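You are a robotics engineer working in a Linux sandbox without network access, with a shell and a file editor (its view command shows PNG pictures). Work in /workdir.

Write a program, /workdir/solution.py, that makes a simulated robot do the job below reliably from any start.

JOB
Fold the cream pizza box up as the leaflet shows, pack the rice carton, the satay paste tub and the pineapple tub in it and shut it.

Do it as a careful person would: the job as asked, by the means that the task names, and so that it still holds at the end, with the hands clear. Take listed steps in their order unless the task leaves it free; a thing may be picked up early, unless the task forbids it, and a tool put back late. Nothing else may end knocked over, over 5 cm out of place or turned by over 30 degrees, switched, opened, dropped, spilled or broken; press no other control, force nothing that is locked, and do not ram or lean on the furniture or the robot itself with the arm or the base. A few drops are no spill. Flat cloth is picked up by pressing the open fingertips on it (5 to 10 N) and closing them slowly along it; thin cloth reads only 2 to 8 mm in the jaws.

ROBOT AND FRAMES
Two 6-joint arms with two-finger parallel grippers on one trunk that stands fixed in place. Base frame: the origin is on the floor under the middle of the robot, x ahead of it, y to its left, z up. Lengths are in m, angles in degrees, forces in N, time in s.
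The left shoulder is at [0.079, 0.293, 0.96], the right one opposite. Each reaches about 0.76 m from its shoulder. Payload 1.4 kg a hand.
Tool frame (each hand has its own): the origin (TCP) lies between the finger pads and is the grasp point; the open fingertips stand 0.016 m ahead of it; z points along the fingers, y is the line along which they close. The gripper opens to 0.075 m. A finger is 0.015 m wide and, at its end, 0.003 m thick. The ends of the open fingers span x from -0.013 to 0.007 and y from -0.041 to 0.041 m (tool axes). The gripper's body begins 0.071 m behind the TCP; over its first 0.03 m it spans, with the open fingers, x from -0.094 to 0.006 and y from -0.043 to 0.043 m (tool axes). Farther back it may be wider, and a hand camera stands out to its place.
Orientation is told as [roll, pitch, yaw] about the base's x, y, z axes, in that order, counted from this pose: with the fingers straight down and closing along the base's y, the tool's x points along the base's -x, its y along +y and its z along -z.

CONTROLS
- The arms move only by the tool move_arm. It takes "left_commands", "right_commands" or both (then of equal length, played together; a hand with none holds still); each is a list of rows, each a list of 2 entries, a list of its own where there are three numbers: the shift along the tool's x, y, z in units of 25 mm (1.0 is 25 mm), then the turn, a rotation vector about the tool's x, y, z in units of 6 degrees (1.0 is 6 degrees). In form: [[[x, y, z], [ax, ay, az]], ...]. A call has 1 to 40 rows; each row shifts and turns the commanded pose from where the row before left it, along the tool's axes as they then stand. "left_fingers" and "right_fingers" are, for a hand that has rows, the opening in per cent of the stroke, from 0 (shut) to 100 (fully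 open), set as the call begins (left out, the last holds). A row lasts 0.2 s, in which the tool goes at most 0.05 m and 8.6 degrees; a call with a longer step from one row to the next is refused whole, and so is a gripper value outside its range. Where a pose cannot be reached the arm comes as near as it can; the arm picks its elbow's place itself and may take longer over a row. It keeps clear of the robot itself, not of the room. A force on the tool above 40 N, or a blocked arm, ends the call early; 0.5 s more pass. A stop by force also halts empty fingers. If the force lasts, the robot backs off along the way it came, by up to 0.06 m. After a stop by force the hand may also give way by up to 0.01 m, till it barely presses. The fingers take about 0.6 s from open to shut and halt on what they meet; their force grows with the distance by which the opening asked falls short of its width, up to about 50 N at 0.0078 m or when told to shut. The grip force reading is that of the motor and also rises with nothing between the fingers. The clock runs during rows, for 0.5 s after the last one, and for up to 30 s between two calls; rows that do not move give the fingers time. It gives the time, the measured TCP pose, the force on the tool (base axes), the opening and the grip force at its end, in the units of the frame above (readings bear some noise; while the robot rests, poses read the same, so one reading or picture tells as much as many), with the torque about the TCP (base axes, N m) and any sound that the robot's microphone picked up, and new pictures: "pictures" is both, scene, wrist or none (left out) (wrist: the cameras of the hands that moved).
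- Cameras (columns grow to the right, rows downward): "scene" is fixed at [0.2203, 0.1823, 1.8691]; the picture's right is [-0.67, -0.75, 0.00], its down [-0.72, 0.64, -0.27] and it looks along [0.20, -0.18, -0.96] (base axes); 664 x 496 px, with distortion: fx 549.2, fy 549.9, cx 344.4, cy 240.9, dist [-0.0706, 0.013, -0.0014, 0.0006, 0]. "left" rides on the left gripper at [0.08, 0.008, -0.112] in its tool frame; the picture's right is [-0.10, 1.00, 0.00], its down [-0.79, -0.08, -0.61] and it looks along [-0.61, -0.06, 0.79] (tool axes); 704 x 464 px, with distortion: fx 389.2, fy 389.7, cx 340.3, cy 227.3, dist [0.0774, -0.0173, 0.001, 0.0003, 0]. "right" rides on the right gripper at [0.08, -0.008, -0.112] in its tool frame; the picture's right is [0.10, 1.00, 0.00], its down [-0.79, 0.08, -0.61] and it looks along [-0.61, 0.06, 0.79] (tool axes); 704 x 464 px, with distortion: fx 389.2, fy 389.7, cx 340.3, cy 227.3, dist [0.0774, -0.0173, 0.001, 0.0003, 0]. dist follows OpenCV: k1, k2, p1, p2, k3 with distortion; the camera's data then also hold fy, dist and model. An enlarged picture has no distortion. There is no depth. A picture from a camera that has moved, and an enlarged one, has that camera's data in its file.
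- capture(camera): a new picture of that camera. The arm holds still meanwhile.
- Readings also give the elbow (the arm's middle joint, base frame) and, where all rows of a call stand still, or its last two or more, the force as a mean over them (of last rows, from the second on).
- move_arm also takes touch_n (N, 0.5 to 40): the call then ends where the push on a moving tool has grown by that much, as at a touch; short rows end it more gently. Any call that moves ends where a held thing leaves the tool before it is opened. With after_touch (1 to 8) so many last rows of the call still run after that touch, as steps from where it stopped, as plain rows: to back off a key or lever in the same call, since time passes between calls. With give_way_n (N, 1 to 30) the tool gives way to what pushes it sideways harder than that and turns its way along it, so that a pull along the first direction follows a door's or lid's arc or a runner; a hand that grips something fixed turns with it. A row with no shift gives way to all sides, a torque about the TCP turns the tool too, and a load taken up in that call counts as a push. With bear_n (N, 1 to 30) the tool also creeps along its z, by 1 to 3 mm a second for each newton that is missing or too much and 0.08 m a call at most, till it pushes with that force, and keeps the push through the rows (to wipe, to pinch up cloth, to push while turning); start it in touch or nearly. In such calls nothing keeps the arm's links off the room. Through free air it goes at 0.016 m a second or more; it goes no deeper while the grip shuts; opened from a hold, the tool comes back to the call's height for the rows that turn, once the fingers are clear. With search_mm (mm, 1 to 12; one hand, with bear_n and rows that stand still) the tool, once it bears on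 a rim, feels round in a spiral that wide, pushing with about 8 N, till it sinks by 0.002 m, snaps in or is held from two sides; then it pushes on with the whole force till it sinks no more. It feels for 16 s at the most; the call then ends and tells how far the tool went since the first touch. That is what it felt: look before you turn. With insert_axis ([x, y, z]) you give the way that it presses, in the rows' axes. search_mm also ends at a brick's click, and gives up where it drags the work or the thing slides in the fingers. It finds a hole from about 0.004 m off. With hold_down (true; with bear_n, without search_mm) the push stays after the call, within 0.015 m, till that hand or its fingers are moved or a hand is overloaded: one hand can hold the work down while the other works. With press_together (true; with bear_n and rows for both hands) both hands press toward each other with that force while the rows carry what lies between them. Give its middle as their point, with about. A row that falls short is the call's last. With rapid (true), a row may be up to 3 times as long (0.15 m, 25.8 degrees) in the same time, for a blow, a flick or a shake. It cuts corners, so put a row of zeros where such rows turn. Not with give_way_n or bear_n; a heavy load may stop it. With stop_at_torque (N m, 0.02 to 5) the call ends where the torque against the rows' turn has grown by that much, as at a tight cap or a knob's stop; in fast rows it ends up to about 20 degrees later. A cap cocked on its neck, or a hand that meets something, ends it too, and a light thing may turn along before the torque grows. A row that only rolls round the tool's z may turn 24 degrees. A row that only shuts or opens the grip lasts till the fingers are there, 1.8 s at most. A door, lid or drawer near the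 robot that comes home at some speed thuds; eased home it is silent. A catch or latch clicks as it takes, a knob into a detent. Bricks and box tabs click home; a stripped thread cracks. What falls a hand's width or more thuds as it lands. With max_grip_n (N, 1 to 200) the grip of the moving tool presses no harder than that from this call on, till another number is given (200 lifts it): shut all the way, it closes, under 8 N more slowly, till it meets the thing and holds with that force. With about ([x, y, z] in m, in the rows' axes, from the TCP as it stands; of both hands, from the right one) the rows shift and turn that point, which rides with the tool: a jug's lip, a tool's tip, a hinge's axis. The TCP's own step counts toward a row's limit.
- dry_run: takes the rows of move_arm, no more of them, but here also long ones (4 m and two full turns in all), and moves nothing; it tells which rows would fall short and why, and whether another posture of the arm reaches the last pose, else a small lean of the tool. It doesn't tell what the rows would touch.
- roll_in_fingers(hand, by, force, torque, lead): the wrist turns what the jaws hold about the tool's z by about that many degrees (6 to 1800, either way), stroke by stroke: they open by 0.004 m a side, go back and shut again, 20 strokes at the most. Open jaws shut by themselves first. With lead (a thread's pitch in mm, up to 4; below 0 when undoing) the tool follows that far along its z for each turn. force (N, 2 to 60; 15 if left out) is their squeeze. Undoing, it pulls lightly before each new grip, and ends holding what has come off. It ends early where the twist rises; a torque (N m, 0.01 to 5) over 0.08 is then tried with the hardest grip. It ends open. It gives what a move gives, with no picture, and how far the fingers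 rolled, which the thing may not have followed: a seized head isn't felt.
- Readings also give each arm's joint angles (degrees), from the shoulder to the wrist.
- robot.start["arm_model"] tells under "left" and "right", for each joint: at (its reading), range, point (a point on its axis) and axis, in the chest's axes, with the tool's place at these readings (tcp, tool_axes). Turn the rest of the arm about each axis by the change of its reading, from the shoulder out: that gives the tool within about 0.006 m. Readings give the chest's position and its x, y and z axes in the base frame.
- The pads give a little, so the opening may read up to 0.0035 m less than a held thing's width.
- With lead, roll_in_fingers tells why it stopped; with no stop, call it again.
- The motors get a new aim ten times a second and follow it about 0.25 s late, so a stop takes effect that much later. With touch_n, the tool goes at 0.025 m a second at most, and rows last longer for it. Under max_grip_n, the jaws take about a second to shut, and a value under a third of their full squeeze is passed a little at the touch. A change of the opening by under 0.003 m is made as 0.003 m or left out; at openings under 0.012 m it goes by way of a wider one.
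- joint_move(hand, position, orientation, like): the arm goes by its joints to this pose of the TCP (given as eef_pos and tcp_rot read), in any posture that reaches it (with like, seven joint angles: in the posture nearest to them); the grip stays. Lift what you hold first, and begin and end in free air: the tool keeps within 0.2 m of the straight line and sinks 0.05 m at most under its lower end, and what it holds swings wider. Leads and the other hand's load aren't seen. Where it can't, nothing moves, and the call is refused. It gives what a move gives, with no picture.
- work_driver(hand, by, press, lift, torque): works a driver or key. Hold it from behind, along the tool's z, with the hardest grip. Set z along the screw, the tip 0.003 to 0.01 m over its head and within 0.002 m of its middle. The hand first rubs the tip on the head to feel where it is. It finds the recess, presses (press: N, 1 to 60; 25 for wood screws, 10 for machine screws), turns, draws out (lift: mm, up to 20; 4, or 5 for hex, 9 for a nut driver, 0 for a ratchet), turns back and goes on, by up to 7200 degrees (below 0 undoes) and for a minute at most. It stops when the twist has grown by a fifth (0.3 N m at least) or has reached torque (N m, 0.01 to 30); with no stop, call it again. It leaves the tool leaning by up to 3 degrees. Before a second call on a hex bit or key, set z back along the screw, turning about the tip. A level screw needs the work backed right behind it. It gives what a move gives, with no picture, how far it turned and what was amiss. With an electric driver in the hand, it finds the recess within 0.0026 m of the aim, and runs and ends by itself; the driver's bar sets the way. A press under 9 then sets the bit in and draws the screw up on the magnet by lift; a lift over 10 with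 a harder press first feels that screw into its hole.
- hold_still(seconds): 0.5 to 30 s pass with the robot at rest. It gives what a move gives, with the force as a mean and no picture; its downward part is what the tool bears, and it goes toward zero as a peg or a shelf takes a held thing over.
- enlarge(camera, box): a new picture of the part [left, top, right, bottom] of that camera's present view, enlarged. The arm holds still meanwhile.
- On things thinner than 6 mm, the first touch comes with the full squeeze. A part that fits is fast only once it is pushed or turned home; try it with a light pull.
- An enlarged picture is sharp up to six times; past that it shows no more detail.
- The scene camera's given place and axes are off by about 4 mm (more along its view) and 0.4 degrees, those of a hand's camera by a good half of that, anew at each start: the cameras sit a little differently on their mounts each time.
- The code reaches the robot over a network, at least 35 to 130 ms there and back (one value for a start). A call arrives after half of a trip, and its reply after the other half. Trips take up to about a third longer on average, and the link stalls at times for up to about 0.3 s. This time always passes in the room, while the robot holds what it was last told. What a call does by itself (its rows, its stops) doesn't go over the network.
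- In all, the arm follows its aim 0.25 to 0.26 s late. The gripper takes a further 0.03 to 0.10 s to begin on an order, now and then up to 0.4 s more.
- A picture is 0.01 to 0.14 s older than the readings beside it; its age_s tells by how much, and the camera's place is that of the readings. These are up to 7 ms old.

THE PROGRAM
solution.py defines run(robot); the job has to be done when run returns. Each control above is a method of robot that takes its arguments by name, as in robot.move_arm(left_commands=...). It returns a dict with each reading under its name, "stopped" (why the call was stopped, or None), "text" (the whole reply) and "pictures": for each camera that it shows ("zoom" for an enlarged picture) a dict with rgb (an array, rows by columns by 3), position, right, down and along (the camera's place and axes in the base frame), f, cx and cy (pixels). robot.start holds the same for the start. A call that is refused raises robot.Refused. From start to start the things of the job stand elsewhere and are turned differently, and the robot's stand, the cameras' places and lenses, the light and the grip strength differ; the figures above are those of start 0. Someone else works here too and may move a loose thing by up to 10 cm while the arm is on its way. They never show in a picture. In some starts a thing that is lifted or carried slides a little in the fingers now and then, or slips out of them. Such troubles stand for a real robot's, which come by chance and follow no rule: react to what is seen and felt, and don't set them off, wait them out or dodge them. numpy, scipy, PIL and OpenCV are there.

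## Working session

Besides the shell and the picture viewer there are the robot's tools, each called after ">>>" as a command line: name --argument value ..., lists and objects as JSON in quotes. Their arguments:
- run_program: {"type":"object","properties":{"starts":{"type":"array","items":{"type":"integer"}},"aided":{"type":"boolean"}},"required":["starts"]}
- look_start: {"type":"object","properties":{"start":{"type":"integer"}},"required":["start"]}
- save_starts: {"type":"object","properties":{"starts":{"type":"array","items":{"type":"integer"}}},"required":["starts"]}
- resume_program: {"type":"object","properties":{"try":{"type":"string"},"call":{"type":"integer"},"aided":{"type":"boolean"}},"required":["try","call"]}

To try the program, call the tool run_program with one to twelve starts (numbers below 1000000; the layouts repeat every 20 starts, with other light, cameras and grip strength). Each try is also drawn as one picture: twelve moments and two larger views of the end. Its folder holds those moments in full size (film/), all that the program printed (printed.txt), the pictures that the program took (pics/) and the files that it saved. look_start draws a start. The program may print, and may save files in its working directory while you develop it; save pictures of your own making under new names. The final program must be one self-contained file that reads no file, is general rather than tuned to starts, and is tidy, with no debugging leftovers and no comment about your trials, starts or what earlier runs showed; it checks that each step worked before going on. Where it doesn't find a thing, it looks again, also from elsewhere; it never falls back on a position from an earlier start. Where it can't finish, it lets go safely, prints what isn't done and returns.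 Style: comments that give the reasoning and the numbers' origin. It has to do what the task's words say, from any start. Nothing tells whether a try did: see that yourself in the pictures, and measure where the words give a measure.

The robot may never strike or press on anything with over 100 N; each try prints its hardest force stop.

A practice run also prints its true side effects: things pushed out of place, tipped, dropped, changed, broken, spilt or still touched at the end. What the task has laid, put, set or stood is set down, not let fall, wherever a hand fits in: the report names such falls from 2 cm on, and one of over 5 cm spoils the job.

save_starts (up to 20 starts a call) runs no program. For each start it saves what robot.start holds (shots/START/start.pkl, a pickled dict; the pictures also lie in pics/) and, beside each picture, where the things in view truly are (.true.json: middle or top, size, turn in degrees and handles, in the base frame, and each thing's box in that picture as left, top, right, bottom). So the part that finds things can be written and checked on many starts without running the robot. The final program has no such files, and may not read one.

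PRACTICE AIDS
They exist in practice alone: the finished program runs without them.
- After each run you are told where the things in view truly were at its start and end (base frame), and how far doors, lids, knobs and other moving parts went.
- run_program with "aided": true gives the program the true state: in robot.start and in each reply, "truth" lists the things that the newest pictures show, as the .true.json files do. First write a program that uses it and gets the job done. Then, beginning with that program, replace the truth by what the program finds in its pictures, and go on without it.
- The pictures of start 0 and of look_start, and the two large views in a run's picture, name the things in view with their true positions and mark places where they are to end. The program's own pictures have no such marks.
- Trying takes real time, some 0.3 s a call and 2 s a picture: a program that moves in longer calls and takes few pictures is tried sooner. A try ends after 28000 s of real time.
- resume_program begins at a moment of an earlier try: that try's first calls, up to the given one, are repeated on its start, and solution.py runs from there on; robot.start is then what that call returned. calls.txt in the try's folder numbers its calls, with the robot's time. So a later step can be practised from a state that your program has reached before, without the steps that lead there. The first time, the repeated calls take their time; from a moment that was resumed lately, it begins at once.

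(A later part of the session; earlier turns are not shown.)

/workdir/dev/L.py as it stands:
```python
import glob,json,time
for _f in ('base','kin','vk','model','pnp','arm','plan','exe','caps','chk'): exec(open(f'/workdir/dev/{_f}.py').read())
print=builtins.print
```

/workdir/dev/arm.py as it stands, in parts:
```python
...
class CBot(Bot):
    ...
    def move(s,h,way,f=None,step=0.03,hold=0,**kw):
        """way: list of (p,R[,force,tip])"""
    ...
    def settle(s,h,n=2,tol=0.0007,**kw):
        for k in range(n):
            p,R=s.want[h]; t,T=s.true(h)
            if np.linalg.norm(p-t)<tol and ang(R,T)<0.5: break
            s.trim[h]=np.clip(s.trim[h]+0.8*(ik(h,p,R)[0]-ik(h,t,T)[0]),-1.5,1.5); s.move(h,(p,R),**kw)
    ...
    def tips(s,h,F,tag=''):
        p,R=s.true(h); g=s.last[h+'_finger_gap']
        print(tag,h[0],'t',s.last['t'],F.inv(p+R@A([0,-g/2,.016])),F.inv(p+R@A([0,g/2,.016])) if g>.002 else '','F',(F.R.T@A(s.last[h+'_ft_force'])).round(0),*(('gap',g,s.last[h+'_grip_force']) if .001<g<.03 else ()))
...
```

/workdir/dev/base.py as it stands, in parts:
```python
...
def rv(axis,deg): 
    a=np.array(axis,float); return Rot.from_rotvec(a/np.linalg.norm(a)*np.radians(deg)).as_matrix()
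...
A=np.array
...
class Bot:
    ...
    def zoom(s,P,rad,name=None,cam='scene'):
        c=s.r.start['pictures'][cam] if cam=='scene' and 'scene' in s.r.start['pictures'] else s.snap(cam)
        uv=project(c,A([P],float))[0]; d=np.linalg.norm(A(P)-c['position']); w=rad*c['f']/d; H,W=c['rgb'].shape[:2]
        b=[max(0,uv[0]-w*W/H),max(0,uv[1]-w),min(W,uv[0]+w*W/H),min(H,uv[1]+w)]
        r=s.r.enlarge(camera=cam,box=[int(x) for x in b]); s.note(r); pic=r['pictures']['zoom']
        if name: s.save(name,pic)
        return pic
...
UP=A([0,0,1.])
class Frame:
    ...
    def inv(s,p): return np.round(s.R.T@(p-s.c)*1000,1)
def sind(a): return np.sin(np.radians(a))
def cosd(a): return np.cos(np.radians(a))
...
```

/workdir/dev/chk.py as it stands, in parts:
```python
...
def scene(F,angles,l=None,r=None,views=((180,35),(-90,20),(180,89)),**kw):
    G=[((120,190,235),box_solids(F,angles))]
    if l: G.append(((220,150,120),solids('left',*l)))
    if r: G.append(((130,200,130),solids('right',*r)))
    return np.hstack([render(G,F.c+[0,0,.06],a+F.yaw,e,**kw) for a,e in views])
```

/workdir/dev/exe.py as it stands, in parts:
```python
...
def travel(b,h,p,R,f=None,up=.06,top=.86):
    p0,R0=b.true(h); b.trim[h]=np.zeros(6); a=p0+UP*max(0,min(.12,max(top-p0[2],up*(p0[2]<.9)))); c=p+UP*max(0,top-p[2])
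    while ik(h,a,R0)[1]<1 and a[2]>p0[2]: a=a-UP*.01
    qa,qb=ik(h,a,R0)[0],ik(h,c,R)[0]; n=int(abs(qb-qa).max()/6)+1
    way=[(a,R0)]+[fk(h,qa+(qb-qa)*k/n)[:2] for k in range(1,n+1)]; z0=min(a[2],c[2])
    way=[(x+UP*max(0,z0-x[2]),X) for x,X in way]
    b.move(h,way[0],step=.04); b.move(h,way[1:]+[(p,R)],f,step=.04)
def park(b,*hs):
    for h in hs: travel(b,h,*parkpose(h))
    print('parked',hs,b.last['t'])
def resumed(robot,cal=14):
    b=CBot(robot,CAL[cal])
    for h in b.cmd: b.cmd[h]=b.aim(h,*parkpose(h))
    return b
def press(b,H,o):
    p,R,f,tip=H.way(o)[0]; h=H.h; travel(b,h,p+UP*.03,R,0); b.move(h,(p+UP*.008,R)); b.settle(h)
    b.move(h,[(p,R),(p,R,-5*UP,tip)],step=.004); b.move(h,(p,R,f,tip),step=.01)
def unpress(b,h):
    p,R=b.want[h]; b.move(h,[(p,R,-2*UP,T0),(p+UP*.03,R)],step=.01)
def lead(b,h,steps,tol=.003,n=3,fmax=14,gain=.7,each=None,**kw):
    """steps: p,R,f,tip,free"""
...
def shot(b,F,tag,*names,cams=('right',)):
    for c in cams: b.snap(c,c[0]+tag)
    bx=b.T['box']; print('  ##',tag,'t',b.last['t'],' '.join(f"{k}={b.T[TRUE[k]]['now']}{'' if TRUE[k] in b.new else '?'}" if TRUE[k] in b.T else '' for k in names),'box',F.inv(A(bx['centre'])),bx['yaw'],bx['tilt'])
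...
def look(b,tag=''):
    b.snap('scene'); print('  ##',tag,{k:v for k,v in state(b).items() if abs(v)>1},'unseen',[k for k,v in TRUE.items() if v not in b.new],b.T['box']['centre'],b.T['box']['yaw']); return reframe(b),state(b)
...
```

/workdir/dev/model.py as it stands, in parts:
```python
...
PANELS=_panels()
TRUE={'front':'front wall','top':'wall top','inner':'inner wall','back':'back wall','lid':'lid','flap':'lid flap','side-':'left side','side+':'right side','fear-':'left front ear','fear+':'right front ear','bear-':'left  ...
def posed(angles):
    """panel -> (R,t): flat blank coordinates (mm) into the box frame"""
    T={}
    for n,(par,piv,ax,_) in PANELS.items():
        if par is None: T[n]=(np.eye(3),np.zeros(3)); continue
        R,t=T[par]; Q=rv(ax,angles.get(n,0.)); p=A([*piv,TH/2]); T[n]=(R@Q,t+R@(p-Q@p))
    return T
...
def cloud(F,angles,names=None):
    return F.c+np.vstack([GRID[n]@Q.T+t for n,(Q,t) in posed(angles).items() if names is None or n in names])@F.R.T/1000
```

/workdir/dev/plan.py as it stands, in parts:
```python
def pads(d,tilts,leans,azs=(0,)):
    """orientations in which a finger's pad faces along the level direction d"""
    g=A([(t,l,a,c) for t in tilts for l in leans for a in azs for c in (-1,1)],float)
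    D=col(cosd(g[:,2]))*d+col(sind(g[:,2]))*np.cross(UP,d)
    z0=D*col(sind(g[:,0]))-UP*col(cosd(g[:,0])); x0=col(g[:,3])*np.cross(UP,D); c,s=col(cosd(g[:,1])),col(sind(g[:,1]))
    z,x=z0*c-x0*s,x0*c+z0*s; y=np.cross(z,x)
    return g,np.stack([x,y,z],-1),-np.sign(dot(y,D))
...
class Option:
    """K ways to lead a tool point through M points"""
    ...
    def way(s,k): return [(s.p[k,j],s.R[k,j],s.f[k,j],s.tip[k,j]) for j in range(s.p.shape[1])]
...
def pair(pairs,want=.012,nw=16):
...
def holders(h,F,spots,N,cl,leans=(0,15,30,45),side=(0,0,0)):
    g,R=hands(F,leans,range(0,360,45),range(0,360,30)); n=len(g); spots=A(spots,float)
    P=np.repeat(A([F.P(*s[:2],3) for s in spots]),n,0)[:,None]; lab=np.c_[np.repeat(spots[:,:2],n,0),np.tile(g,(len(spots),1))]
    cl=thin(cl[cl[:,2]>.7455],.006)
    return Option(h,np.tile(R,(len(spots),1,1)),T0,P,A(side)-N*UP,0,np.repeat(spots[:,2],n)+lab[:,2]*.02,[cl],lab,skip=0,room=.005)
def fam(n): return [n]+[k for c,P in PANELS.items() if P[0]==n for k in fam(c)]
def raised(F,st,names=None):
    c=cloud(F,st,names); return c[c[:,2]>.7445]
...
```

```bash
cd /workdir; dev/lg
```

```text
  ##  {'fear-': -31.4, 'bear-': -31.4, 'wing-': 1.2, 'wing+': 1.2} unseen ['front', 'side-', 'side+', 'fear+'] [0.385, 0.035, 0.742] -3.0
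PLAN right [ 24.   270.   140.     0.     0.62  -0.33] cost 4.8 m 21 off 12 | hold left [  0.  60.   0.   0. 150.] cost 0.8 m 41 off 28 | apart 65
  ## fear-0 t 341.6 fear-=-31.4 side-=89.4 box [0. 0. 1.] -3.0 0
  ## fear-3 t 346.9 fear-=26.4 side-=85.7 box [0. 0. 1.] -3.0 0
  ## fear-6 t 351.2 fear-=79.1 side-=87.3 box [0. 0. 1.] -3.0 0
  ## fear-9 t 355.1 fear-=139.2 side-=85.1 box [0. 0. 1.] -3.0 0
 r t 356.9 [-60.4 -51.1  12.9]  F [-1. -1.  1.]
  ## fear-top t 356.9 fear-=155.4 side-=84.6 box [0. 0. 1.] -3.0 0
  ## fear-rel t 365.1 fear-=91.3 side-=84.6 box [0. 0. 1.] -3.0 0
parked ('right',) 369.6
parked ('left',) 376.3
  ##  {'side-': 84.6, 'side+': 72.7, 'fear-': 91.3, 'fear+': 83.2, 'bear-': -31.4, 'wing-': 1.2, 'wing+': 1.1} unseen ['side-', 'side+', 'fear-', 'fear+'] [0.385, 0.035, 0.741] -3.0
PLAN left [ 24.   120.   240.     0.3    0.57  -0.33] cost 3.7 m 13 off 10 | hold right [   0. -110.    0.    0.  150.] cost 1.3 m 48 off 33 | apart 67
  ## bear+0 t 396.5 bear+=7.6 side+=77.8 box [0. 0. 2.] -3.0 0
  ## bear+3 t 400.9 bear+=57.7 side+=78.7 box [0. 0. 2.] -3.0 0
  ## bear+6 t 403.5 bear+=121.0 side+=78.3 box [0. 0. 2.] -3.0 0
 l t 406.2 [66.3 49.  20. ]  F [-1.  1.  1.]
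  ## bear+top t 406.2 bear+=158.6 side+=75.8 box [0. 0. 1.] -3.0 0
  ## bear+rel t 414.4 bear+=93.0 side+=75.8 box [0. 0. 1.] -3.0 0
parked ('left',) 418.6
parked ('right',) 425.3
  ##  {'side-': 84.6, 'side+': 75.8, 'fear-': 91.2, 'fear+': 83.1, 'bear-': -31.3, 'bear+': 93.0, 'wing-': 1.1, 'wing+': 1.1} unseen ['side-', 'side+', 'fear-', 'fear+'] [0.385, 0.034, 0.742] -3.0
PLAN left [ 24.   120.   220.     0.3    0.35  -0.34] cost 3.4 m 9 off 14 | hold right [  0. -45.   0.   0. 210.] cost 1.1 m 24 off 35 | apart 29
  ## bear-0 t 447.9 bear-=-23.5 side-=84.6 box [0. 0. 1.] -3.0 0
  ## bear-3 t 452.3 bear-=26.6 side-=84.9 box [0. 0. 1.] -3.0 0
  ## bear-6 t 456.7 bear-=82.9 side-=84.9 box [0. 0. 1.] -3.0 0
  ## bear-9 t 459.4 bear-=139.3 side-=84.1 box [0. 0. 1.] -3.0 0
 l t 460.4 [-60.9  49.9  17.2]  F [-0.  1. -0.]
  ## bear-top t 460.4 bear-=157.0 side-=83.9 box [0. 0. 1.] -3.0 0
  ## bear-rel t 468.6 bear-=91.9 side-=83.9 box [0. 0. 1.] -3.0 0
parked ('left',) 472.4
parked ('right',) 480.2
  ##  {'side-': 83.9, 'side+': 75.8, 'fear-': 91.2, 'fear+': 83.1, 'bear-': 91.9, 'bear+': 93.0, 'wing-': 1.1} unseen ['front', 'side-', 'side+', 'fear+'] [0.385, 0.034, 0.741] -3.0
```

```bash
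cd /workdir; dev/call 042 480.2; cat >> dev/plan.py <<'E'
def many(g,R,tip,paths,ys):
    rep_=lambda x:np.repeat(A(x),len(g),0); til=lambda x:np.concatenate([x]*len(ys))
    return til(R),til(tip),rep_(paths),til(g),rep_(ys)
def front_holders(h,F,st,N):
    return holders(h,F,[(x,y,abs(y-20)*.01+abs(x)*.01) for x in (-35,0,35) for y in (-5,20,45)],N,np.vstack([raised(F,st),cloud(F,{**st,'front':90},fam('front'))]),leans=(0,15,30,45),side=-F.ey*2)
def plan_front_lift(F,st,top):
    a0=st.get('front',0); angs=[a0,a0+3,a0+6]+list(np.arange(a0+11,top,7.))+[top]; pairs=[]; deep=min(14,95*sind(max(a0,0)))
    g,R,sg=pads(F.ey,(6,12),(0,15,30,42)); gap=.06; xs=(-12,12); tip=np.c_[np.where(g[:,1]>0,.005,0),sg*gap/2,0*sg+.015]
    paths=[[F.P(x,-86.5-95*cosd(a),1+95*sind(a)-deep) for a in angs] for x in xs]
    f=A([rv(-F.ex,a)@(F.ey*np.interp(a,[25,60],[6,1.5])+UP*np.interp(a-a0,[0,10],[0,2.8])) for a in angs])
    R,tip,P,g,x=many(g,R,tip,paths,xs)
    for h in ('right','left'):
        W=Option(h,R,tip,P,f,gap,abs(g[:,0]-12)*.05+g[:,1]*.03,[raised(F,st,[k for k in PANELS if k not in fam('front')])]*len(angs),np.c_[g,x]); W.angles=angs
        pairs.append((W,front_holders(OTHER[h],F,st,14)))
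    return pair(pairs)
def roll_path():
    return [(-165,50),(-140,72),(-112,84),(-88,86),(-74,82),(-62,72),(-56,60),(-56,48),(-57,36),(-58,24),(-59,14)]
def plan_roll(F,st):
    pairs=[]; g,R,sg=pads(F.ey,(0,8),(0,15,30)); gap=.035; xs=(-30,0,30); tip=np.c_[np.where(g[:,1]>0,.005,0),-sg*gap/2,0*sg+.015]
    paths=[[F.P(x,y,z) for y,z in roll_path()] for x in xs]
    f=A([F.R@A([0,y,z]) for y,z in [(0,0),(2,2),(3,1),(3,0),(5,-2),(4,-5),(2,-8),(0,-11),(0,-11),(0,-11),(0,-10)]])
    R,tip,P,g,x=many(g,R,tip,paths,xs)
    for h in ('right','left'):
        W=Option(h,R,tip,P,f,gap,abs(g[:,0])*.05+g[:,1]*.03+abs(x)*.01,[raised(F,st,['side-','side+','bear-','bear+'])]*len(f),np.c_[g,x],room=.006)
        pairs.append((W,front_holders(OTHER[h],F,st,14)))
    return pair(pairs)
E
cat >> dev/exe.py <<'E'
FR=('front','top','inner')
def lift_front(b,F,st,top):
    W,w,H,o=plan_front_lift(F,st,top); h=W.h; way=W.way(w); press(b,H,o); b.tips(H.h,F)
    p,R,f,tip=way[0]; out=-F.ey; flat=st.get('front',0)<3
    travel(b,h,p+out*.007+UP*.03,R,80); b.move(h,(p+out*.007+UP*.008,R)); b.settle(h)
    b.move(h,[(p+out*.007,R),(p+out*.007,R,-UP*2*flat,tip)],step=.003); b.move(h,(p,R,f-UP*2*flat,tip),step=.004); b.tips(h,F)
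    for i in range(1,len(way),2):
        b.move(h,way[i:i+2],step=.01); b.tips(h,F); shot(b,F,f'fl{top}_{i}',*FR,cams=(h,))
    b.r.hold_still(seconds=4)
    back=[(x[0],R,x[2]*.5,tip) for x,a in zip(way,W.angles) if a>top*.4][::-1]; p=back[-1][0]
    b.move(h,back+[(p+out*.02,R),(p+out*.02+UP*.04,R)],step=.02); shot(b,F,f'fl{top}rel',*FR,cams=(h,))
    park(b,h); unpress(b,H.h); park(b,H.h); st.update({k:b.T[TRUE[k]]['now'] for k in FR})
def roll(b,F,st):
    W,w,H,o=plan_roll(F,st); h=W.h; way=W.way(w); press(b,H,o); b.tips(H.h,F); p,R,f,tip=way[0]
    travel(b,h,p-F.ey*.02,R,47); b.move(h,(p,R)); b.settle(h)
    def each(i,k): b.tips(h,F,f'{i} {k}'); shot(b,F,f'roll{i}',*FR,'side-','side+','fear-','fear+',cams=(h,))
    lead(b,h,[x+((0,0,0),) for x in way[1:]],n=2,each=each); p,R,f,tip=way[-1]
    for k,g in enumerate((35,25,18,0)):
        y=-88+max(g*.75,10)/2; q=p+F.ey*(y-F.inv(p)[1])/1000
        b.move(h,(q,R,-UP*4,tip),g,hold=3); b.tips(h,F); shot(b,F,f'pinch{k}',*FR,'side-','side+','fear-','fear+',cams=(h,))
    b.move(h,(q,R),40,hold=3); b.move(h,(q+UP*.07,R)); shot(b,F,f'pinchrel',*FR,'side-','side+','fear-','fear+',cams=(h,))
    park(b,h); unpress(b,H.h); park(b,H.h)
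E
cat > dev/e24.py <<'E'
def run(robot):
    b=resumed(robot); st={'side-':83.9,'side+':75.8,'fear-':91.2,'fear+':83.1,'bear-':91.9,'bear+':93.0}
    F,s=look(b); lift_front(b,F,st,32)
    F,s=look(b); lift_front(b,F,st,85)
    F,s=look(b); roll(b,F,st); look(b)
E
cat > /tmp/t.py <<'E'
exec(open('/workdir/dev/L.py').read())
F=Frame([.385,.035],-3); st={'side-':83.9,'side+':75.8,'fear-':91.2,'fear+':83.1,'bear-':91.9,'bear+':93.0}
plan_front_lift(F,st,32); st['front']=9; plan_front_lift(F,st,85); st['front']=44; W,w,H,o=plan_roll(F,st)
st.update(front=90,top=90,inner=55); l=H.way(o)[0][:2]+(0,); r=W.way(w)[-1][:2]+(.035,)
cv2.imwrite('/workdir/v/g.png',scene(F,st,*((l,r) if H.h=='left' else (r,l))))
E
python3 /tmp/t.py; dev/mk e24
```

```text
359 480.2 s move_arm
PLAN right [ 12.   0.   0.   1. -12.] cost 1.1 m 50 off 38 | hold left [  0.  20.   0.   0. 180.] cost 1.0 m 36 off 33 | apart 24
PLAN right [ 12.   0.   0.   1. -12.] cost 1.1 m 41 off 38 | hold left [  0.  45.  15.  90. 150.] cost 1.5 m 51 off 33 | apart 21
PLAN right [0. 0. 0. 1. 0.] cost 1.0 m 30 off 33 | hold left [  0.  45.  15. 135. 180.] cost 1.8 m 66 off 42 | apart 18
```

View /workdir/v/g.png

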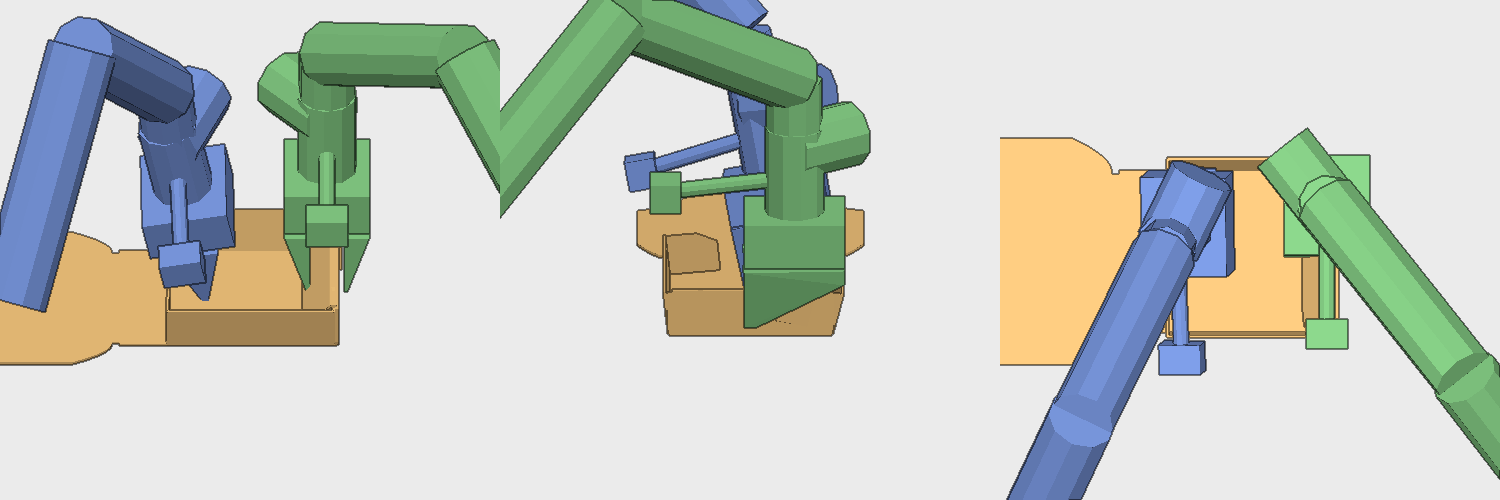

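>>> resume_program --try "042_start14" --call 359 --aided true

```text
start 14: the program ran to its end; ended at 634 s after 123 calls; force stops 0; side effects: none; picture: runs/043_start14/film.png
truly, at the start (base frame, m): cream pizza box middle [0.385, 0.036, 0.742], turned -4.0 degrees; rice carton middle [0.541, -0.269, 0.764], turned -99.0 degrees; cream pizza box inside top [0.385, 0.038, 0.743], turned -4.0 degrees; satay paste tub middle [0.37, -0.243, 0.765], turned -99.0 degrees; pineapple tub middle [0.454, -0.256, 0.765], turned -99.0 degrees; cream pizza box left side middle [0.281, 0.043, 0.742], turned to -0.0 degrees (shut 90.0, open 0.0); cream pizza box left back ear middle [0.288, 0.151, 0.742], turned to -0.0 degrees (shut 90.0, open 0.0); rice kit board middle [0.454, -0.256, 0.744], turned -99.0 degrees; cream pizza box back wall middle [0.392, 0.145, 0.742], turned to -0.0 degrees (shut 90.0, open 0.0); cream pizza box inner wall middle [0.374, -0.124, 0.742], turned to 0.0 degrees (shut 90.0, open 0.0); cream pizza box wall top middle [0.376, -0.099, 0.742], turned to 0.0 degrees (shut 90.0, open 0.0); cream pizza box left front ear middle [0.274, -0.069, 0.742], turned to -0.0 degrees (shut 90.0, open 0.0); cream pizza box front wall middle [0.377, -0.073, 0.742], turned to -0.0 degrees (shut 90.0, open 0.0); cream pizza box right side middle [0.489, 0.029, 0.742], turned to -0.0 degrees (shut 90.0, open 0.0); cream pizza box left lid wing middle [0.305, 0.258, 0.741], turned to 0.0 degrees (shut 90.0, open 0.0); cream pizza box right back ear middle [0.496, 0.137, 0.742], turned to -0.0 degrees (shut 90.0, open 0.0)
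truly, at the end (base frame, m): cream pizza box middle [0.385, 0.034, 0.741], turned -3.0 degrees; rice carton middle [0.541, -0.269, 0.764], turned -99.0 degrees; cream pizza box inside top [0.385, 0.035, 0.743], turned -3.0 degrees; satay paste tub middle [0.37, -0.243, 0.765], turned -99.0 degrees; pineapple tub middle [0.454, -0.256, 0.765], turned -99.0 degrees; cream pizza box lid flap middle [0.403, 0.346, 0.742], turned to 0.1 degrees (shut 90.0, open 0.0); cream pizza box left lid wing middle [0.303, 0.255, 0.742], turned to 1.0 degrees (shut 90.0, open 0.0); cream pizza box lid middle [0.397, 0.247, 0.742], turned to -0.6 degrees (shut 90.0, open 0.0); rice kit board middle [0.454, -0.256, 0.744], turned -99.0 degrees; cream pizza box right lid wing middle [0.492, 0.244, 0.742], turned to 0.9 degrees (shut 90.0, open 0.0); cream pizza box left back ear middle [0.331, 0.119, 0.767], turned to 91.8 degrees (shut 90.0, open 0.0); cream pizza box back wall middle [0.391, 0.143, 0.742], turned to 0.5 degrees (shut 90.0, open 0.0); cream pizza box inner wall middle [0.376, -0.127, 0.742], turned to -0.0 degrees (shut 90.0, open 0.0); cream pizza box right back ear middle [0.452, 0.112, 0.769], turned to 92.9 degrees (shut 90.0, open 0.0); cream pizza box wall top middle [0.377, -0.101, 0.742], turned to -0.2 degrees (shut 90.0, open 0.0); cream pizza box left front ear middle [0.325, -0.046, 0.767], turned to 91.1 degrees (shut 90.0, open 0.0)
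truly, parts that move: cream pizza box left side turns from 90 (shut) to 0 (open) degrees: -0 at the start, -0 to 89.4 on the way, 83.8 at the end; cream pizza box left back ear turns from 90 (shut) to 0 (open) degrees: -0 at the start, -31.4 to 157 on the way, 91.8 at the end; cream pizza box back wall turns from 90 (shut) to 0 (open) degrees: -0 at the start, -0.6 to 0.5 on the way, 0.5 at the end; cream pizza box inner wall turns from 90 (shut) to 0 (open) degrees: 0 at the start, 0 to 6.7 on the way, -0 at the end; cream pizza box wall top turns from 90 (shut) to 0 (open) degrees: 0 at the start, -0.2 to 7.6 on the way, -0.2 at the end; cream pizza box left front ear turns from 90 (shut) to 0 (open) degrees: -0 at the start, -31.4 to 156 on the way, 91.1 at the end; cream pizza box front wall turns from 90 (shut) to 0 (open) degrees: -0 at the start, -0 to 8.8 on the way, 0.2 at the end; cream pizza box right side turns from 90 (shut) to 0 (open) degrees: -0 at the start, -0 to 78.7 on the way, 76.1 at the end
```

```bash
cd /workdir; dev/lg
```

```text
  ##  {'fear-': 91.2, 'bear-': 91.9, 'bear+': 93.0, 'wing-': 1.1} unseen ['front', 'side-', 'side+', 'fear+'] [0.385, 0.034, 0.741] -3.0
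PLAN right [ 12.   0.   0.   1. -12.] cost 1.1 m 50 off 38 | hold left [  0.  20.   0.   0. 180.] cost 1.0 m 36 off 33 | apart 23
 l t 491.8 [ 0.5 19.6  2.3]  F [-1.  2. 14.]
 r t 503.2 [ -10.4 -178.2   -0.4] [ -10.3 -118.9   13.7] F [ 1. -6.  2.]
 r t 504.5 [ -10.2 -177.6    6.7] [ -10.2 -118.2   20.5] F [-0. -7. -0.]
  ## fl32_1 t 504.5 front=3.0 top=1.3 inner=0.9 box [0. 0. 1.] -3.0 0
 r t 506.1 [ -11.4 -156.    30.8] [-11.9 -97.9  47.6] F [ 0.  0. -1.]
  ## fl32_3 t 506.1 front=-0.0 top=0.3 inner=0.3 box [0. 0. 1.] -3.0 0
 r t 507.4 [  -3.7 -134.6   51.2] [ -4.6 -77.5  70.9] F [ 0. -0. -0.]
  ## fl32_5 t 507.4 front=-0.0 top=0.3 inner=0.3 box [0. 0. 1.] -3.0 0
  ## fl32rel t 514.2 front=-0.0 top=0.3 inner=0.3 box [0. 0. 1.] -3.0 0
parked ('right',) 518.3
parked ('left',) 525.6
  ##  {'side-': 83.8, 'side+': 75.8, 'fear-': 91.1, 'fear+': 83.1, 'bear-': 91.9, 'bear+': 93.0, 'wing-': 1.1} unseen ['side-', 'side+', 'fear-', 'fear+'] [0.385, 0.034, 0.742] -3.0
PLAN right [ 12.   0.   0.   1. -12.] cost 1.1 m 38 off 38 | hold left [  0.  45.  15.  90. 150.] cost 1.5 m 51 off 33 | apart 25
 l t 536.9 [ 0.  44.6  2.7]  F [-1.  2. 15.]
 r t 547.9 [ -11.9 -178.3   -0.3] [ -12.2 -119.    13.8] F [-1. -6.  2.]
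 r t 549.2 [ -11.8 -177.8    6.7] [ -12.  -118.4   20.5] F [ 0. -5. -1.]
  ## fl85_1 t 549.2 front=3.0 top=1.2 inner=0.8 box [0. 0. 1.] -3.0 0
 r t 550.8 [ -11.5 -174.    26. ] [ -11.6 -114.6   39.9] F [ 1. -6. -1.]
  ## fl85_3 t 550.8 front=8.8 top=7.6 inner=6.7 box [0. 0. 1.] -3.0 0
 r t 552.1 [  -3.3 -139.7   51.7] [ -4.4 -81.9  69.8] F [-1. -0. -0.]
  ## fl85_5 t 552.1 front=0.1 top=-0.2 inner=-0.0 box [0. 0. 1.] -3.0 0
 r t 553.3 [  -7.6 -129.6   66.7] [ -8.5 -71.8  84.6] F [-3. -2. -1.]
  ## fl85_7 t 553.3 front=0.1 top=-0.2 inner=-0.0 box [0. 0. 1.] -3.0 0
 r t 554.5 [  -7.5 -114.5   84. ] [ -8.4 -56.6 101.4] F [-0. -1. -1.]
  ## fl85_9 t 554.5 front=0.1 top=-0.2 inner=-0.0 box [0. 0. 1.] -3.0 0
 r t 556.1 [ -7.3 -93.5  91.8] [ -8.4 -35.5 109. ] F [-1. -0. -0.]
  ## fl85_11 t 556.1 front=0.1 top=-0.2 inner=-0.0 box [0. 0. 1.] -3.0 0
 r t 557.5 [ -7.2 -77.8  93.1] [ -8.3 -19.7 110. ] F [-2. -2. -0.]
  ## fl85_13 t 557.5 front=0.1 top=-0.2 inner=-0.0 box [0. 0. 1.] -3.0 0
  ## fl85rel t 565.3 front=0.1 top=-0.2 inner=-0.0 box [0. 0. 1.] -3.0 0
parked ('right',) 569.9
parked ('left',) 577.1
  ##  {'side-': 83.8, 'side+': 75.8, 'fear-': 91.1, 'fear+': 83.0, 'bear-': 91.9, 'bear+': 92.9} unseen ['front', 'side-', 'side+', 'fear+'] [0.385, 0.034, 0.742] -3.0
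PLAN right [0. 0. 0. 1. 0.] cost 1.0 m 30 off 33 | hold left [  0.  45.  15. 135. 180.] cost 1.8 m 66 off 42 | apart 19
 l t 588.7 [-1.8 45.5  3.1]  F [ 2.  3. 17.]
0 1 r t 595.3 [   0.6 -166.7   73.5] [   0.7 -131.2   74.3] F [-0. -0. -1.]
  ## roll0 t 595.3 front=0.2 top=-0.2 inner=-0.0 side-=83.8 side+=75.8 fear-=91.1 fear+=83.0 box [0. 0. 1.] -3.0 0
1 1 r t 597.4 [   0.9 -142.8   84.3] [   0.9 -107.3   84.5] F [-2. -2. -0.]
  ## roll1 t 597.4 front=0.2 top=-0.2 inner=-0.0 side-=83.8 side+=75.8 fear-=91.1 fear+=83.0 box [0. 0. 1.] -3.0 0
2 1 r t 599.4 [   0.8 -120.5   84.3] [  0.8 -85.   84.3] F [-1. -0. -0.]
  ## roll2 t 599.4 front=0.2 top=-0.2 inner=-0.0 side-=83.8 side+=75.8 fear-=91.1 fear+=83.0 box [0. 0. 1.] -3.0 0
3 1 r t 601.4 [   0.2 -100.9   77.2] [  0.2 -65.4  77.6] F [-3. -2. -1.]
  ## roll3 t 601.4 front=0.2 top=-0.2 inner=-0.0 side-=83.8 side+=75.8 fear-=91.1 fear+=83.0 box [0. 0. 1.] -3.0 0
4 1 r t 603.2 [  0.2 -99.6  62.6] [  0.1 -64.1  61.7] F [ 0. -0.  1.]
  ## roll4 t 603.2 front=0.2 top=-0.2 inner=-0.0 side-=83.8 side+=75.8 fear-=91.1 fear+=83.0 box [0. 0. 1.] -3.0 0
5 1 r t 605.2 [ -1.7 -98.2  48.9] [ -1.4 -62.7  47.9] F [ 2.  2. -0.]
  ## roll5 t 605.2 front=0.2 top=-0.2 inner=-0.0 side-=83.8 side+=75.8 fear-=91.1 fear+=83.0 box [0. 0. 1.] -3.0 0
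6 1 r t 607.2 [ -1.9 -99.4  36.5] [ -1.9 -63.9  35.4] F [-2. -1.  1.]
  ## roll6 t 607.2 front=0.2 top=-0.2 inner=-0.0 side-=83.8 side+=75.8 fear-=91.1 fear+=83.0 box [0. 0. 1.] -3.0 0
7 0 r t 608.2 [ -0.9 -93.2  28.1] [ -1.  -57.7  27.6] F [-1. -2.  1.]
  ## roll7 t 608.2 front=0.2 top=-0.2 inner=-0.0 side-=83.8 side+=75.8 fear-=91.1 fear+=83.0 box [0. 0. 1.] -3.0 0
8 1 r t 610.0 [  0.3 -92.6  15.9] [  0.3 -57.1  16. ] F [1. 0. 1.]
  ## roll8 t 610.0 front=0.2 top=-0.2 inner=-0.0 side-=83.8 side+=75.8 fear-=91.1 fear+=83.0 box [0. 0. 1.] -3.0 0
9 1 r t 611.9 [  0.5 -94.1   8.1] [  0.5 -58.6   8.2] F [-0.  1.  1.]
  ## roll9 t 611.9 front=0.2 top=-0.2 inner=-0.0 side-=83.8 side+=75.8 fear-=91.1 fear+=83.0 box [0. 0. 1.] -3.0 0
 r t 613.5 [ -1.  -92.5   4.2] [ -0.9 -66.    3.7] F [-0. -1.  1.] gap 0.0265 0.1
  ## pinch0 t 613.5 front=0.2 top=-0.2 inner=-0.0 side-=83.8 side+=75.8 fear-=91.1 fear+=83.2 box [0. 0. 1.] -3.0 0
 r t 615.0 [ -2.3 -91.2   2.9] [ -2.2 -72.7   2.5] F [ 0.  1. -0.] gap 0.0185 0.0
  ## pinch1 t 615.0 front=0.2 top=-0.2 inner=-0.0 side-=83.8 side+=75.8 fear-=91.1 fear+=83.9 box [0. 0. 1.] -3.0 0
 r t 616.6 [ -1.6 -90.7   3.1] [ -1.6 -77.2   2.8] F [ 1. -0.  0.] gap 0.0135 0.0
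  ## pinch2 t 616.6 front=0.2 top=-0.2 inner=-0.0 side-=83.8 side+=75.8 fear-=91.1 fear+=84.5 box [0. 0. 1.] -3.0 0
 r t 618.2 [ -1.7 -84.9   2.3]  F [1. 1. 0.]
  ## pinch3 t 618.2 front=0.2 top=-0.2 inner=-0.0 side-=83.8 side+=76.1 fear-=91.1 fear+=89.6 box [0. 0. 1.] -3.0 0
  ## pinchrel t 621.0 front=0.2 top=-0.2 inner=-0.0 side-=83.8 side+=76.1 fear-=91.1 fear+=83.2 box [0. 0. 1.] -3.0 0
parked ('right',) 626.2
parked ('left',) 633.5
  ##  {'side-': 83.8, 'side+': 76.1, 'fear-': 91.1, 'fear+': 83.2, 'bear-': 91.8, 'bear+': 92.9} unseen ['front', 'side-', 'side+', 'fear+'] [0.385, 0.034, 0.741] -3.0
```

```bash
cd /workdir; cat >> dev/plan.py <<'E'
def plan_front_lift(F,st,top):
    angs=[0,2,4,7,11,16,22]+list(np.arange(29,top,7.))+[top]; pairs=[]; gap=.07
    T=[posed({'front':a,'top':.47*min(a,14),'inner':.39*min(a,14)})['inner'] for a in angs]
    for s in (-1,):
        g,R,sg=pads(-s*F.ex,(8,13),(0,15,30,42)); tip=np.c_[np.where(g[:,1]>0,.005,0),sg*gap/2,0*sg+.015]
        P=A([F.P(*(Q@[s*76.5,-172,1]+t)) for Q,t in T]); f=A([-s*F.ex*5+F.R@A([0,sind(a),cosd(a)])*min(3.1,a*.25) for a in angs])
        for h in ('right','left'):
            W=Option(h,R,tip,P,f,gap,abs(g[:,0]-13)*.05+g[:,1]*.03,[raised(F,st,[k for k in PANELS if k not in fam('front')])]*len(angs),g); W.angles=angs; W.out=s*F.ex
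            pairs.append((W,holders(OTHER[h],F,[(x,y,abs(y+30)*.03+abs(x)*.01) for x in (-35,0,35) for y in (-45,-25,-5,20)],20,np.vstack([raised(F,st),cloud(F,{**st,'front':top},fam('front'))]),leans=(0,15,30,45),side=s*F.ex*3)))
    return pair(pairs)
E
python3 - <<'E'
s=open('/workdir/dev/exe.py').read()
s=s.replace("p,R,f,tip=way[0]; out=-F.ey; flat","p,R,f,tip=way[0]; out=W.out; flat")
open('/workdir/dev/exe.py','w').write(s)
E
cat > dev/e24.py <<'E'
def run(robot):
    b=resumed(robot); st={'side-':83.9,'side+':75.8,'fear-':91.2,'fear+':83.1,'bear-':91.9,'bear+':93.0}
    F,s=look(b); lift_front(b,F,st,80)
    if st['front']<25: return
    F,s=look(b); roll(b,F,st); look(b)
E
cat > /tmp/t.py <<'E'
exec(open('/workdir/dev/L.py').read())
F=Frame([.385,.035],-3); st={'side-':83.9,'side+':75.8,'fear-':91.2,'fear+':83.1,'bear-':91.9,'bear+':93.0}
plan_front_lift(F,st,80)
E
python3 /tmp/t.py; dev/mk e24
```

```text
PLAN right [13. 15.  0. -1.] cost 2.1 m 38 off 55 | hold left [  0. -25.  30.  90. 150.] cost 3.7 m 51 off 97 | apart 23
```

>>> resume_program --try "042_start14" --call 359 --aided true

```text
start 14: the program crashed; ended at 582 s after 81 calls; force stops 0; side effects: kit box front is still touched; kit box inner is still touched; picture: runs/044_start14/film.png
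truly, at the start (base frame, m): cream pizza box middle [0.385, 0.036, 0.742], turned -4.0 degrees; rice carton middle [0.541, -0.269, 0.764], turned -99.0 degrees; cream pizza box inside top [0.385, 0.038, 0.743], turned -4.0 degrees; satay paste tub middle [0.37, -0.243, 0.765], turned -99.0 degrees; pineapple tub middle [0.454, -0.256, 0.765], turned -99.0 degrees; cream pizza box left side middle [0.281, 0.043, 0.742], turned to -0.0 degrees (shut 90.0, open 0.0); cream pizza box left back ear middle [0.288, 0.151, 0.742], turned to -0.0 degrees (shut 90.0, open 0.0); rice kit board middle [0.454, -0.256, 0.744], turned -99.0 degrees; cream pizza box back wall middle [0.392, 0.145, 0.742], turned to -0.0 degrees (shut 90.0, open 0.0); cream pizza box inner wall middle [0.374, -0.124, 0.742], turned to 0.0 degrees (shut 90.0, open 0.0); cream pizza box wall top middle [0.376, -0.099, 0.742], turned to 0.0 degrees (shut 90.0, open 0.0); cream pizza box left front ear middle [0.274, -0.069, 0.742], turned to -0.0 degrees (shut 90.0, open 0.0); cream pizza box front wall middle [0.377, -0.073, 0.742], turned to -0.0 degrees (shut 90.0, open 0.0); cream pizza box right side middle [0.489, 0.029, 0.742], turned to -0.0 degrees (shut 90.0, open 0.0); cream pizza box left lid wing middle [0.305, 0.258, 0.741], turned to 0.0 degrees (shut 90.0, open 0.0); cream pizza box right back ear middle [0.496, 0.137, 0.742], turned to -0.0 degrees (shut 90.0, open 0.0)
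truly, at the end (base frame, m): cream pizza box middle [0.385, 0.034, 0.742], turned -3.0 degrees; rice carton middle [0.541, -0.269, 0.764], turned -99.0 degrees; cream pizza box inside top [0.385, 0.035, 0.743], turned -3.0 degrees; satay paste tub middle [0.37, -0.243, 0.765], turned -99.0 degrees; pineapple tub middle [0.454, -0.256, 0.765], turned -99.0 degrees; cream pizza box inner wall middle [0.381, -0.038, 0.768], turned to 76.1 degrees (shut 90.0, open 0.0); cream pizza box front wall middle [0.38, -0.054, 0.764], turned to 88.0 degrees (shut 90.0, open 0.0); cream pizza box wall top middle [0.381, -0.051, 0.787], turned to 80.9 degrees (shut 90.0, open 0.0); cream pizza box back wall middle [0.39, 0.143, 0.742], turned to 0.5 degrees (shut 90.0, open 0.0); cream pizza box right back ear middle [0.446, 0.113, 0.765], turned to 92.9 degrees (shut 90.0, open 0.0); cream pizza box left back ear middle [0.333, 0.119, 0.764], turned to 91.9 degrees (shut 90.0, open 0.0); cream pizza box right side middle [0.467, 0.029, 0.764], turned to 88.5 degrees (shut 90.0, open 0.0); cream pizza box left side middle [0.304, 0.038, 0.764], turned to 90.0 degrees (shut 90.0, open 0.0); cream pizza box lid middle [0.396, 0.247, 0.742], turned to -0.6 degrees (shut 90.0, open 0.0); cream pizza box right lid wing middle [0.49, 0.245, 0.742], turned to 1.0 degrees (shut 90.0, open 0.0); cream pizza box left lid wing middle [0.302, 0.254, 0.742], turned to 1.0 degrees (shut 90.0, open 0.0)
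truly, parts that move: cream pizza box left side turns from 90 (shut) to 0 (open) degrees: -0 at the start, -0 to 91.8 on the way, 90 at the end; cream pizza box left back ear turns from 90 (shut) to 0 (open) degrees: -0 at the start, -0 to 91.9 on the way, 91.9 at the end; cream pizza box back wall turns from 90 (shut) to 0 (open) degrees: -0 at the start, -0 to 0.5 on the way, 0.5 at the end; cream pizza box inner wall turns from 90 (shut) to 0 (open) degrees: 0 at the start, 0 to 76.1 on the way, 76.1 at the end; cream pizza box wall top turns from 90 (shut) to 0 (open) degrees: 0 at the start, -0.1 to 98.4 on the way, 80.9 at the end; cream pizza box left front ear turns from 90 (shut) to 0 (open) degrees: -0 at the start, -0 to 116.2 on the way, 89.5 at the end; cream pizza box front wall turns from 90 (shut) to 0 (open) degrees: -0 at the start, -0 to 92.6 on the way, 88 at the end; cream pizza box right side turns from 90 (shut) to 0 (open) degrees: -0 at the start, -0 to 91.4 on the way, 88.5 at the end
Traceback (most recent call last):
  File "solution.py", line 637, in run
    F,s=look(b); roll(b,F,st); look(b)
                 ~~~~^^^^^^^^
  File "solution.py", line 630, in roll
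    b.move(h,(q,R,-UP*4,tip),g,hold=3); b.tips(h,F); shot(b,F,f'pinch{k}',*FR,'side-','side+','fear-','fear+',cams=(h,))
    ~~~~~~^^^^^^^^^^^^^^^^^^^^^^^^^^^^
  File "solution.py", line 359, in move
    if 'other arm' in r['text'] or r['stopped'] and 'touch_n' not in kw: raise SystemError('short')
                                                                         ^^^^^^^^^^^^^^^^^^^^^^^^^^
SystemError: short
```

```bash
cd /workdir; dev/lg
```

```text
  ##  {'fear-': 91.2, 'bear-': 91.9, 'bear+': 93.0, 'wing-': 1.1} unseen ['front', 'side-', 'side+', 'fear+'] [0.385, 0.034, 0.741] -3.0
PLAN right [13. 15.  0. -1.] cost 2.1 m 38 off 55 | hold left [  0. -25.  30.  90. 150.] cost 3.7 m 51 off 98 | apart 23
 l t 493.8 [ -4.6 -21.8   0.3]  F [ 3.  1. 21.]
 r t 507.5 [ -16.2 -167.    15.6] [ -75.4 -167.4    1.9] F [-6. -1.  2.]
 r t 508.8 [ -15.7 -167.    20. ] [ -74.9 -167.3    6.2] F [-5. -1. -1.]
  ## fl80_1 t 508.8 front=2.4 top=0.0 inner=-0.0 box [0. 0. 1.] -3.0 0
 r t 510.1 [ -14.8 -164.8   33.8] [ -74.3 -165.2   20.1] F [-5. -2. -1.]
  ## fl80_3 t 510.1 front=8.9 top=3.6 inner=2.7 box [0. 0. 1.] -3.0 0
 r t 511.5 [ -15.1 -158.5   49.8] [ -74.4 -159.1   36.3] F [-3. -1. -2.]
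  ## fl80_5 t 511.5 front=16.9 top=7.0 inner=5.6 box [0. 0. 1.] -3.0 0
 r t 513.2 [ -14.  -149.2   67.4] [ -73.5 -149.3   53.8] F [-4. -0. -1.]
  ## fl80_7 t 513.2 front=30.1 top=7.5 inner=6.1 box [0. 0. 1.] -3.0 0
 r t 514.8 [ -14.6 -132.2   83.1] [ -73.9 -132.4   69.6] F [-5. -4.  1.]
  ## fl80_9 t 514.8 front=44.7 top=7.8 inner=6.4 box [0. 0. 1.] -3.0 0
 r t 516.4 [ -13.9 -105.8   97.7] [ -73.1 -105.9   83.9] F [-6. -4.  1.]
  ## fl80_11 t 516.4 front=65.2 top=7.7 inner=6.4 box [0. 0. 1.] -3.0 0
 r t 518.0 [-13.5 -79.1 101.9] [-72.9 -79.3  88.2] F [-6. -2. -1.]
  ## fl80_13 t 518.0 front=84.1 top=7.4 inner=6.3 box [0. 0. 1.] -3.0 0
 r t 519.0 [-13.4 -76.  101.9] [-72.8 -76.4  88. ] F [-7. -3.  0.]
  ## fl80_15 t 519.0 front=86.6 top=6.9 inner=5.9 box [0. 0. 1.] -3.0 0
  ## fl80rel t 527.2 front=41.2 top=-0.1 inner=0.2 box [0. 0. 1.] -3.0 0
parked ('right',) 534.0
parked ('left',) 543.5
  ##  {'front': 41.2, 'side-': 83.8, 'side+': 75.8, 'fear-': 91.1, 'fear+': 83.2, 'bear-': 91.9, 'bear+': 92.9} unseen ['side-', 'side+', 'fear-', 'fear+'] [0.385, 0.034, 0.741] -3.0
PLAN right [0. 0. 0. 1. 0.] cost 1.0 m 30 off 33 | hold left [  0.  45.  15. 135. 180.] cost 1.8 m 66 off 42 | apart 19
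 l t 555.2 [-0.7 45.7  3.4]  F [ 1.  1. 13.]
0 1 r t 563.4 [   2.  -167.2   75.4] [   2.  -131.8   76.1] F [ 0. -1.  1.]
  ## roll0 t 563.4 front=63.2 top=1.9 inner=1.5 side-=83.8 side+=75.8 fear-=91.1 fear+=83.2 box [0. 0. 1.] -3.0 0
1 1 r t 565.5 [   1.5 -141.1   84.4] [   1.4 -105.7   84.9] F [ 1. -2. -1.]
  ## roll1 t 565.5 front=78.1 top=3.2 inner=2.6 side-=83.8 side+=75.8 fear-=91.1 fear+=86.0 box [0. 0. 1.] -3.0 0
2 0 r t 566.6 [   1.2 -123.2   85.4] [  1.2 -87.8  85.4] F [-1. -2.  2.]
  ## roll2 t 566.6 front=88.0 top=4.5 inner=3.7 side-=83.8 side+=75.8 fear-=91.1 fear+=89.0 box [0. 0. 1.] -3.0 0
3 0 r t 567.8 [  -0.  -106.    77.9] [  0.1 -70.8  78. ] F [-2. -4.  3.]
  ## roll3 t 567.8 front=92.2 top=14.3 inner=11.4 side-=83.4 side+=75.8 fear-=110.2 fear+=97.9 box [0. 0. 1.] -3.0 0
4 1 r t 569.6 [  0.  -95.8  66.2] [  0.2 -60.4  65.9] F [ 1. -3.  5.]
  ## roll4 t 569.6 front=92.6 top=38.8 inner=13.5 side-=83.3 side+=76.8 fear-=116.2 fear+=101.9 box [0. 0. 1.] -3.0 0
5 1 r t 571.7 [  0.2 -94.3  52.3] [  0.2 -58.9  51.7] F [-0. -2.  7.]
  ## roll5 t 571.7 front=91.7 top=66.2 inner=13.3 side-=84.0 side+=83.8 fear-=104.9 fear+=105.6 box [0. 0. 1.] -3.0 0
6 1 r t 573.7 [  0.1 -95.6  39.2] [ -0.  -60.2  38.7] F [ 0. -1.  9.]
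  ## roll6 t 573.7 front=90.8 top=91.4 inner=16.5 side-=91.7 side+=91.3 fear-=100.0 fear+=96.4 box [0. 0. 1.] -3.0 0
7 1 r t 575.5 [  0.2 -95.5  38.1] [  0.2 -60.1  37.6] F [ 0. -1. 12.]
  ## roll7 t 575.5 front=90.8 top=92.1 inner=17.4 side-=91.7 side+=91.1 fear-=99.1 fear+=96.2 box [0. 0. 1.] -3.0 0
8 1 r t 577.5 [ -0.8 -94.1   9.1] [ -0.8 -58.4   8.9] F [1. 2. 4.]
  ## roll8 t 577.5 front=90.6 top=98.4 inner=50.9 side-=91.7 side+=91.0 fear-=92.5 fear+=92.1 box [0. 0. 1.] -3.0 0
9 1 r t 579.4 [ -2.5 -93.3   1.4] [ -2.5 -57.7   1.3] F [1. 2. 6.]
  ## roll9 t 579.4 front=90.4 top=98.1 inner=52.1 side-=91.7 side+=90.9 fear-=91.6 fear+=90.3 box [0. 0. 1.] -3.0 0
   >> stopped in row 4 (right hand): the held thing left the tool; the commanded pose is now the measured one
STOP stopped in row 4 (right hand): the held thing left the tool; the commanded pose is now the measured one
    ~~~~~~^^^^^^^^^^^^^^^^^^^^^^^^^^^^
  File "solution.py", line 359, in move
    if 'other arm' in r['text'] or r['stopped'] and 'touch_n' not in kw: raise SystemError('short')
                                                                         ^^^^^^^^^^^^^^^^^^^^^^^^^^
SystemError: short
```

```bash
cd /workdir; dev/call 044 543.5; python3 - <<'E'
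s=open('/workdir/dev/arm.py').read()
s=s.replace("        if 'other arm' in r['text'] or r['stopped'] and","        if r['stopped'] and 'left the tool' in r['stopped']: return s.move(h,way[-1],f,step,hold,**kw)\n        if 'other arm' in r['text'] or r['stopped'] and")
open('/workdir/dev/arm.py','w').write(s)
s=open('/workdir/dev/exe.py').read()
s=s.replace("b.move(h,(q,R,-UP*4,tip),g,hold=3)","b.trim[h]*=0; b.move(h,(q,R),g,hold=3)")
open('/workdir/dev/exe.py','w').write(s)
E
cat > dev/e25.py <<'E'
def run(robot):
    b=resumed(robot); st={'side-':83.9,'side+':75.8,'fear-':91.2,'fear+':83.1,'bear-':91.9,'bear+':93.0,'front':41.2}
    F,s=look(b); roll(b,F,st); look(b); b.zoom(F.P(0,60,0),.25,'zend')
E
dev/mk e25
```

```text
398 543.5 s move_arm
```

>>> resume_program --try "044_start14" --call 398 --aided true

```text
start 14: the program ran to its end; ended at 606 s after 62 calls; force stops 0; side effects: none; picture: runs/045_start14/film.png
truly, at the start (base frame, m): cream pizza box middle [0.385, 0.036, 0.742], turned -4.0 degrees; rice carton middle [0.541, -0.269, 0.764], turned -99.0 degrees; cream pizza box inside top [0.385, 0.038, 0.743], turned -4.0 degrees; satay paste tub middle [0.37, -0.243, 0.765], turned -99.0 degrees; pineapple tub middle [0.454, -0.256, 0.765], turned -99.0 degrees; cream pizza box left side middle [0.281, 0.043, 0.742], turned to -0.0 degrees (shut 90.0, open 0.0); cream pizza box left back ear middle [0.288, 0.151, 0.742], turned to -0.0 degrees (shut 90.0, open 0.0); rice kit board middle [0.454, -0.256, 0.744], turned -99.0 degrees; cream pizza box back wall middle [0.392, 0.145, 0.742], turned to -0.0 degrees (shut 90.0, open 0.0); cream pizza box inner wall middle [0.374, -0.124, 0.742], turned to 0.0 degrees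 (shut 90.0, open 0.0); cream pizza box wall top middle [0.376, -0.099, 0.742], turned to 0.0 degrees (shut 90.0, open 0.0); cream pizza box left front ear middle [0.274, -0.069, 0.742], turned to -0.0 degrees (shut 90.0, open 0.0); cream pizza box front wall middle [0.377, -0.073, 0.742], turned to -0.0 degrees (shut 90.0, open 0.0); cream pizza box right side middle [0.489, 0.029, 0.742], turned to -0.0 degrees (shut 90.0, open 0.0); cream pizza box left lid wing middle [0.305, 0.258, 0.741], turned to 0.0 degrees (shut 90.0, open 0.0); cream pizza box right back ear middle [0.496, 0.137, 0.742], turned to -0.0 degrees (shut 90.0, open 0.0)
truly, at the end (base frame, m): cream pizza box middle [0.384, 0.025, 0.741], turned -3.0 degrees; rice carton middle [0.541, -0.269, 0.764], turned -99.0 degrees; cream pizza box inside top [0.384, 0.027, 0.743], turned -3.0 degrees; satay paste tub middle [0.37, -0.243, 0.765], turned -99.0 degrees; pineapple tub middle [0.454, -0.256, 0.765], turned -99.0 degrees; cream pizza box lid flap middle [0.4, 0.337, 0.742], turned to 0.1 degrees (shut 90.0, open 0.0); cream pizza box left lid wing middle [0.3, 0.246, 0.742], turned to 1.0 degrees (shut 90.0, open 0.0); cream pizza box lid middle [0.395, 0.238, 0.742], turned to -0.3 degrees (shut 90.0, open 0.0); rice kit board middle [0.454, -0.256, 0.744], turned -99.0 degrees; cream pizza box right lid wing middle [0.489, 0.236, 0.742], turned to 1.0 degrees (shut 90.0, open 0.0); cream pizza box left back ear middle [0.332, 0.11, 0.764], turned to 91.4 degrees (shut 90.0, open 0.0); cream pizza box back wall middle [0.389, 0.134, 0.742], turned to 0.2 degrees (shut 90.0, open 0.0); cream pizza box wall top middle [0.378, -0.087, 0.781], turned to 55.1 degrees (shut 90.0, open 0.0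); cream pizza box inner wall middle [0.379, -0.065, 0.79], turned to 57.2 degrees (shut 90.0, open 0.0); cream pizza box right back ear middle [0.446, 0.104, 0.766], turned to 92.4 degrees (shut 90.0, open 0.0); cream pizza box front wall middle [0.379, -0.075, 0.76], turned to 52.8 degrees (shut 90.0, open 0.0)
truly, parts that move: cream pizza box left side turns from 90 (shut) to 0 (open) degrees: -0 at the start, -0 to 91.8 on the way, 89.9 at the end; cream pizza box left back ear turns from 90 (shut) to 0 (open) degrees: -0 at the start, -0 to 91.9 on the way, 91.4 at the end; cream pizza box back wall turns from 90 (shut) to 0 (open) degrees: -0 at the start, -0 to 1.4 on the way, 0.2 at the end; cream pizza box inner wall turns from 90 (shut) to 0 (open) degrees: 0 at the start, 0 to 108.4 on the way, 57.2 at the end; cream pizza box wall top turns from 90 (shut) to 0 (open) degrees: 0 at the start, -0.1 to 98.6 on the way, 55.1 at the end; cream pizza box left front ear turns from 90 (shut) to 0 (open) degrees: -0 at the start, -0 to 115.7 on the way, 89.5 at the end; cream pizza box front wall turns from 90 (shut) to 0 (open) degrees: -0 at the start, -0 to 92.6 on the way, 52.8 at the end; cream pizza box right side turns from 90 (shut) to 0 (open) degrees: -0 at the start, -0 to 91.3 on the way, 84 at the end
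```

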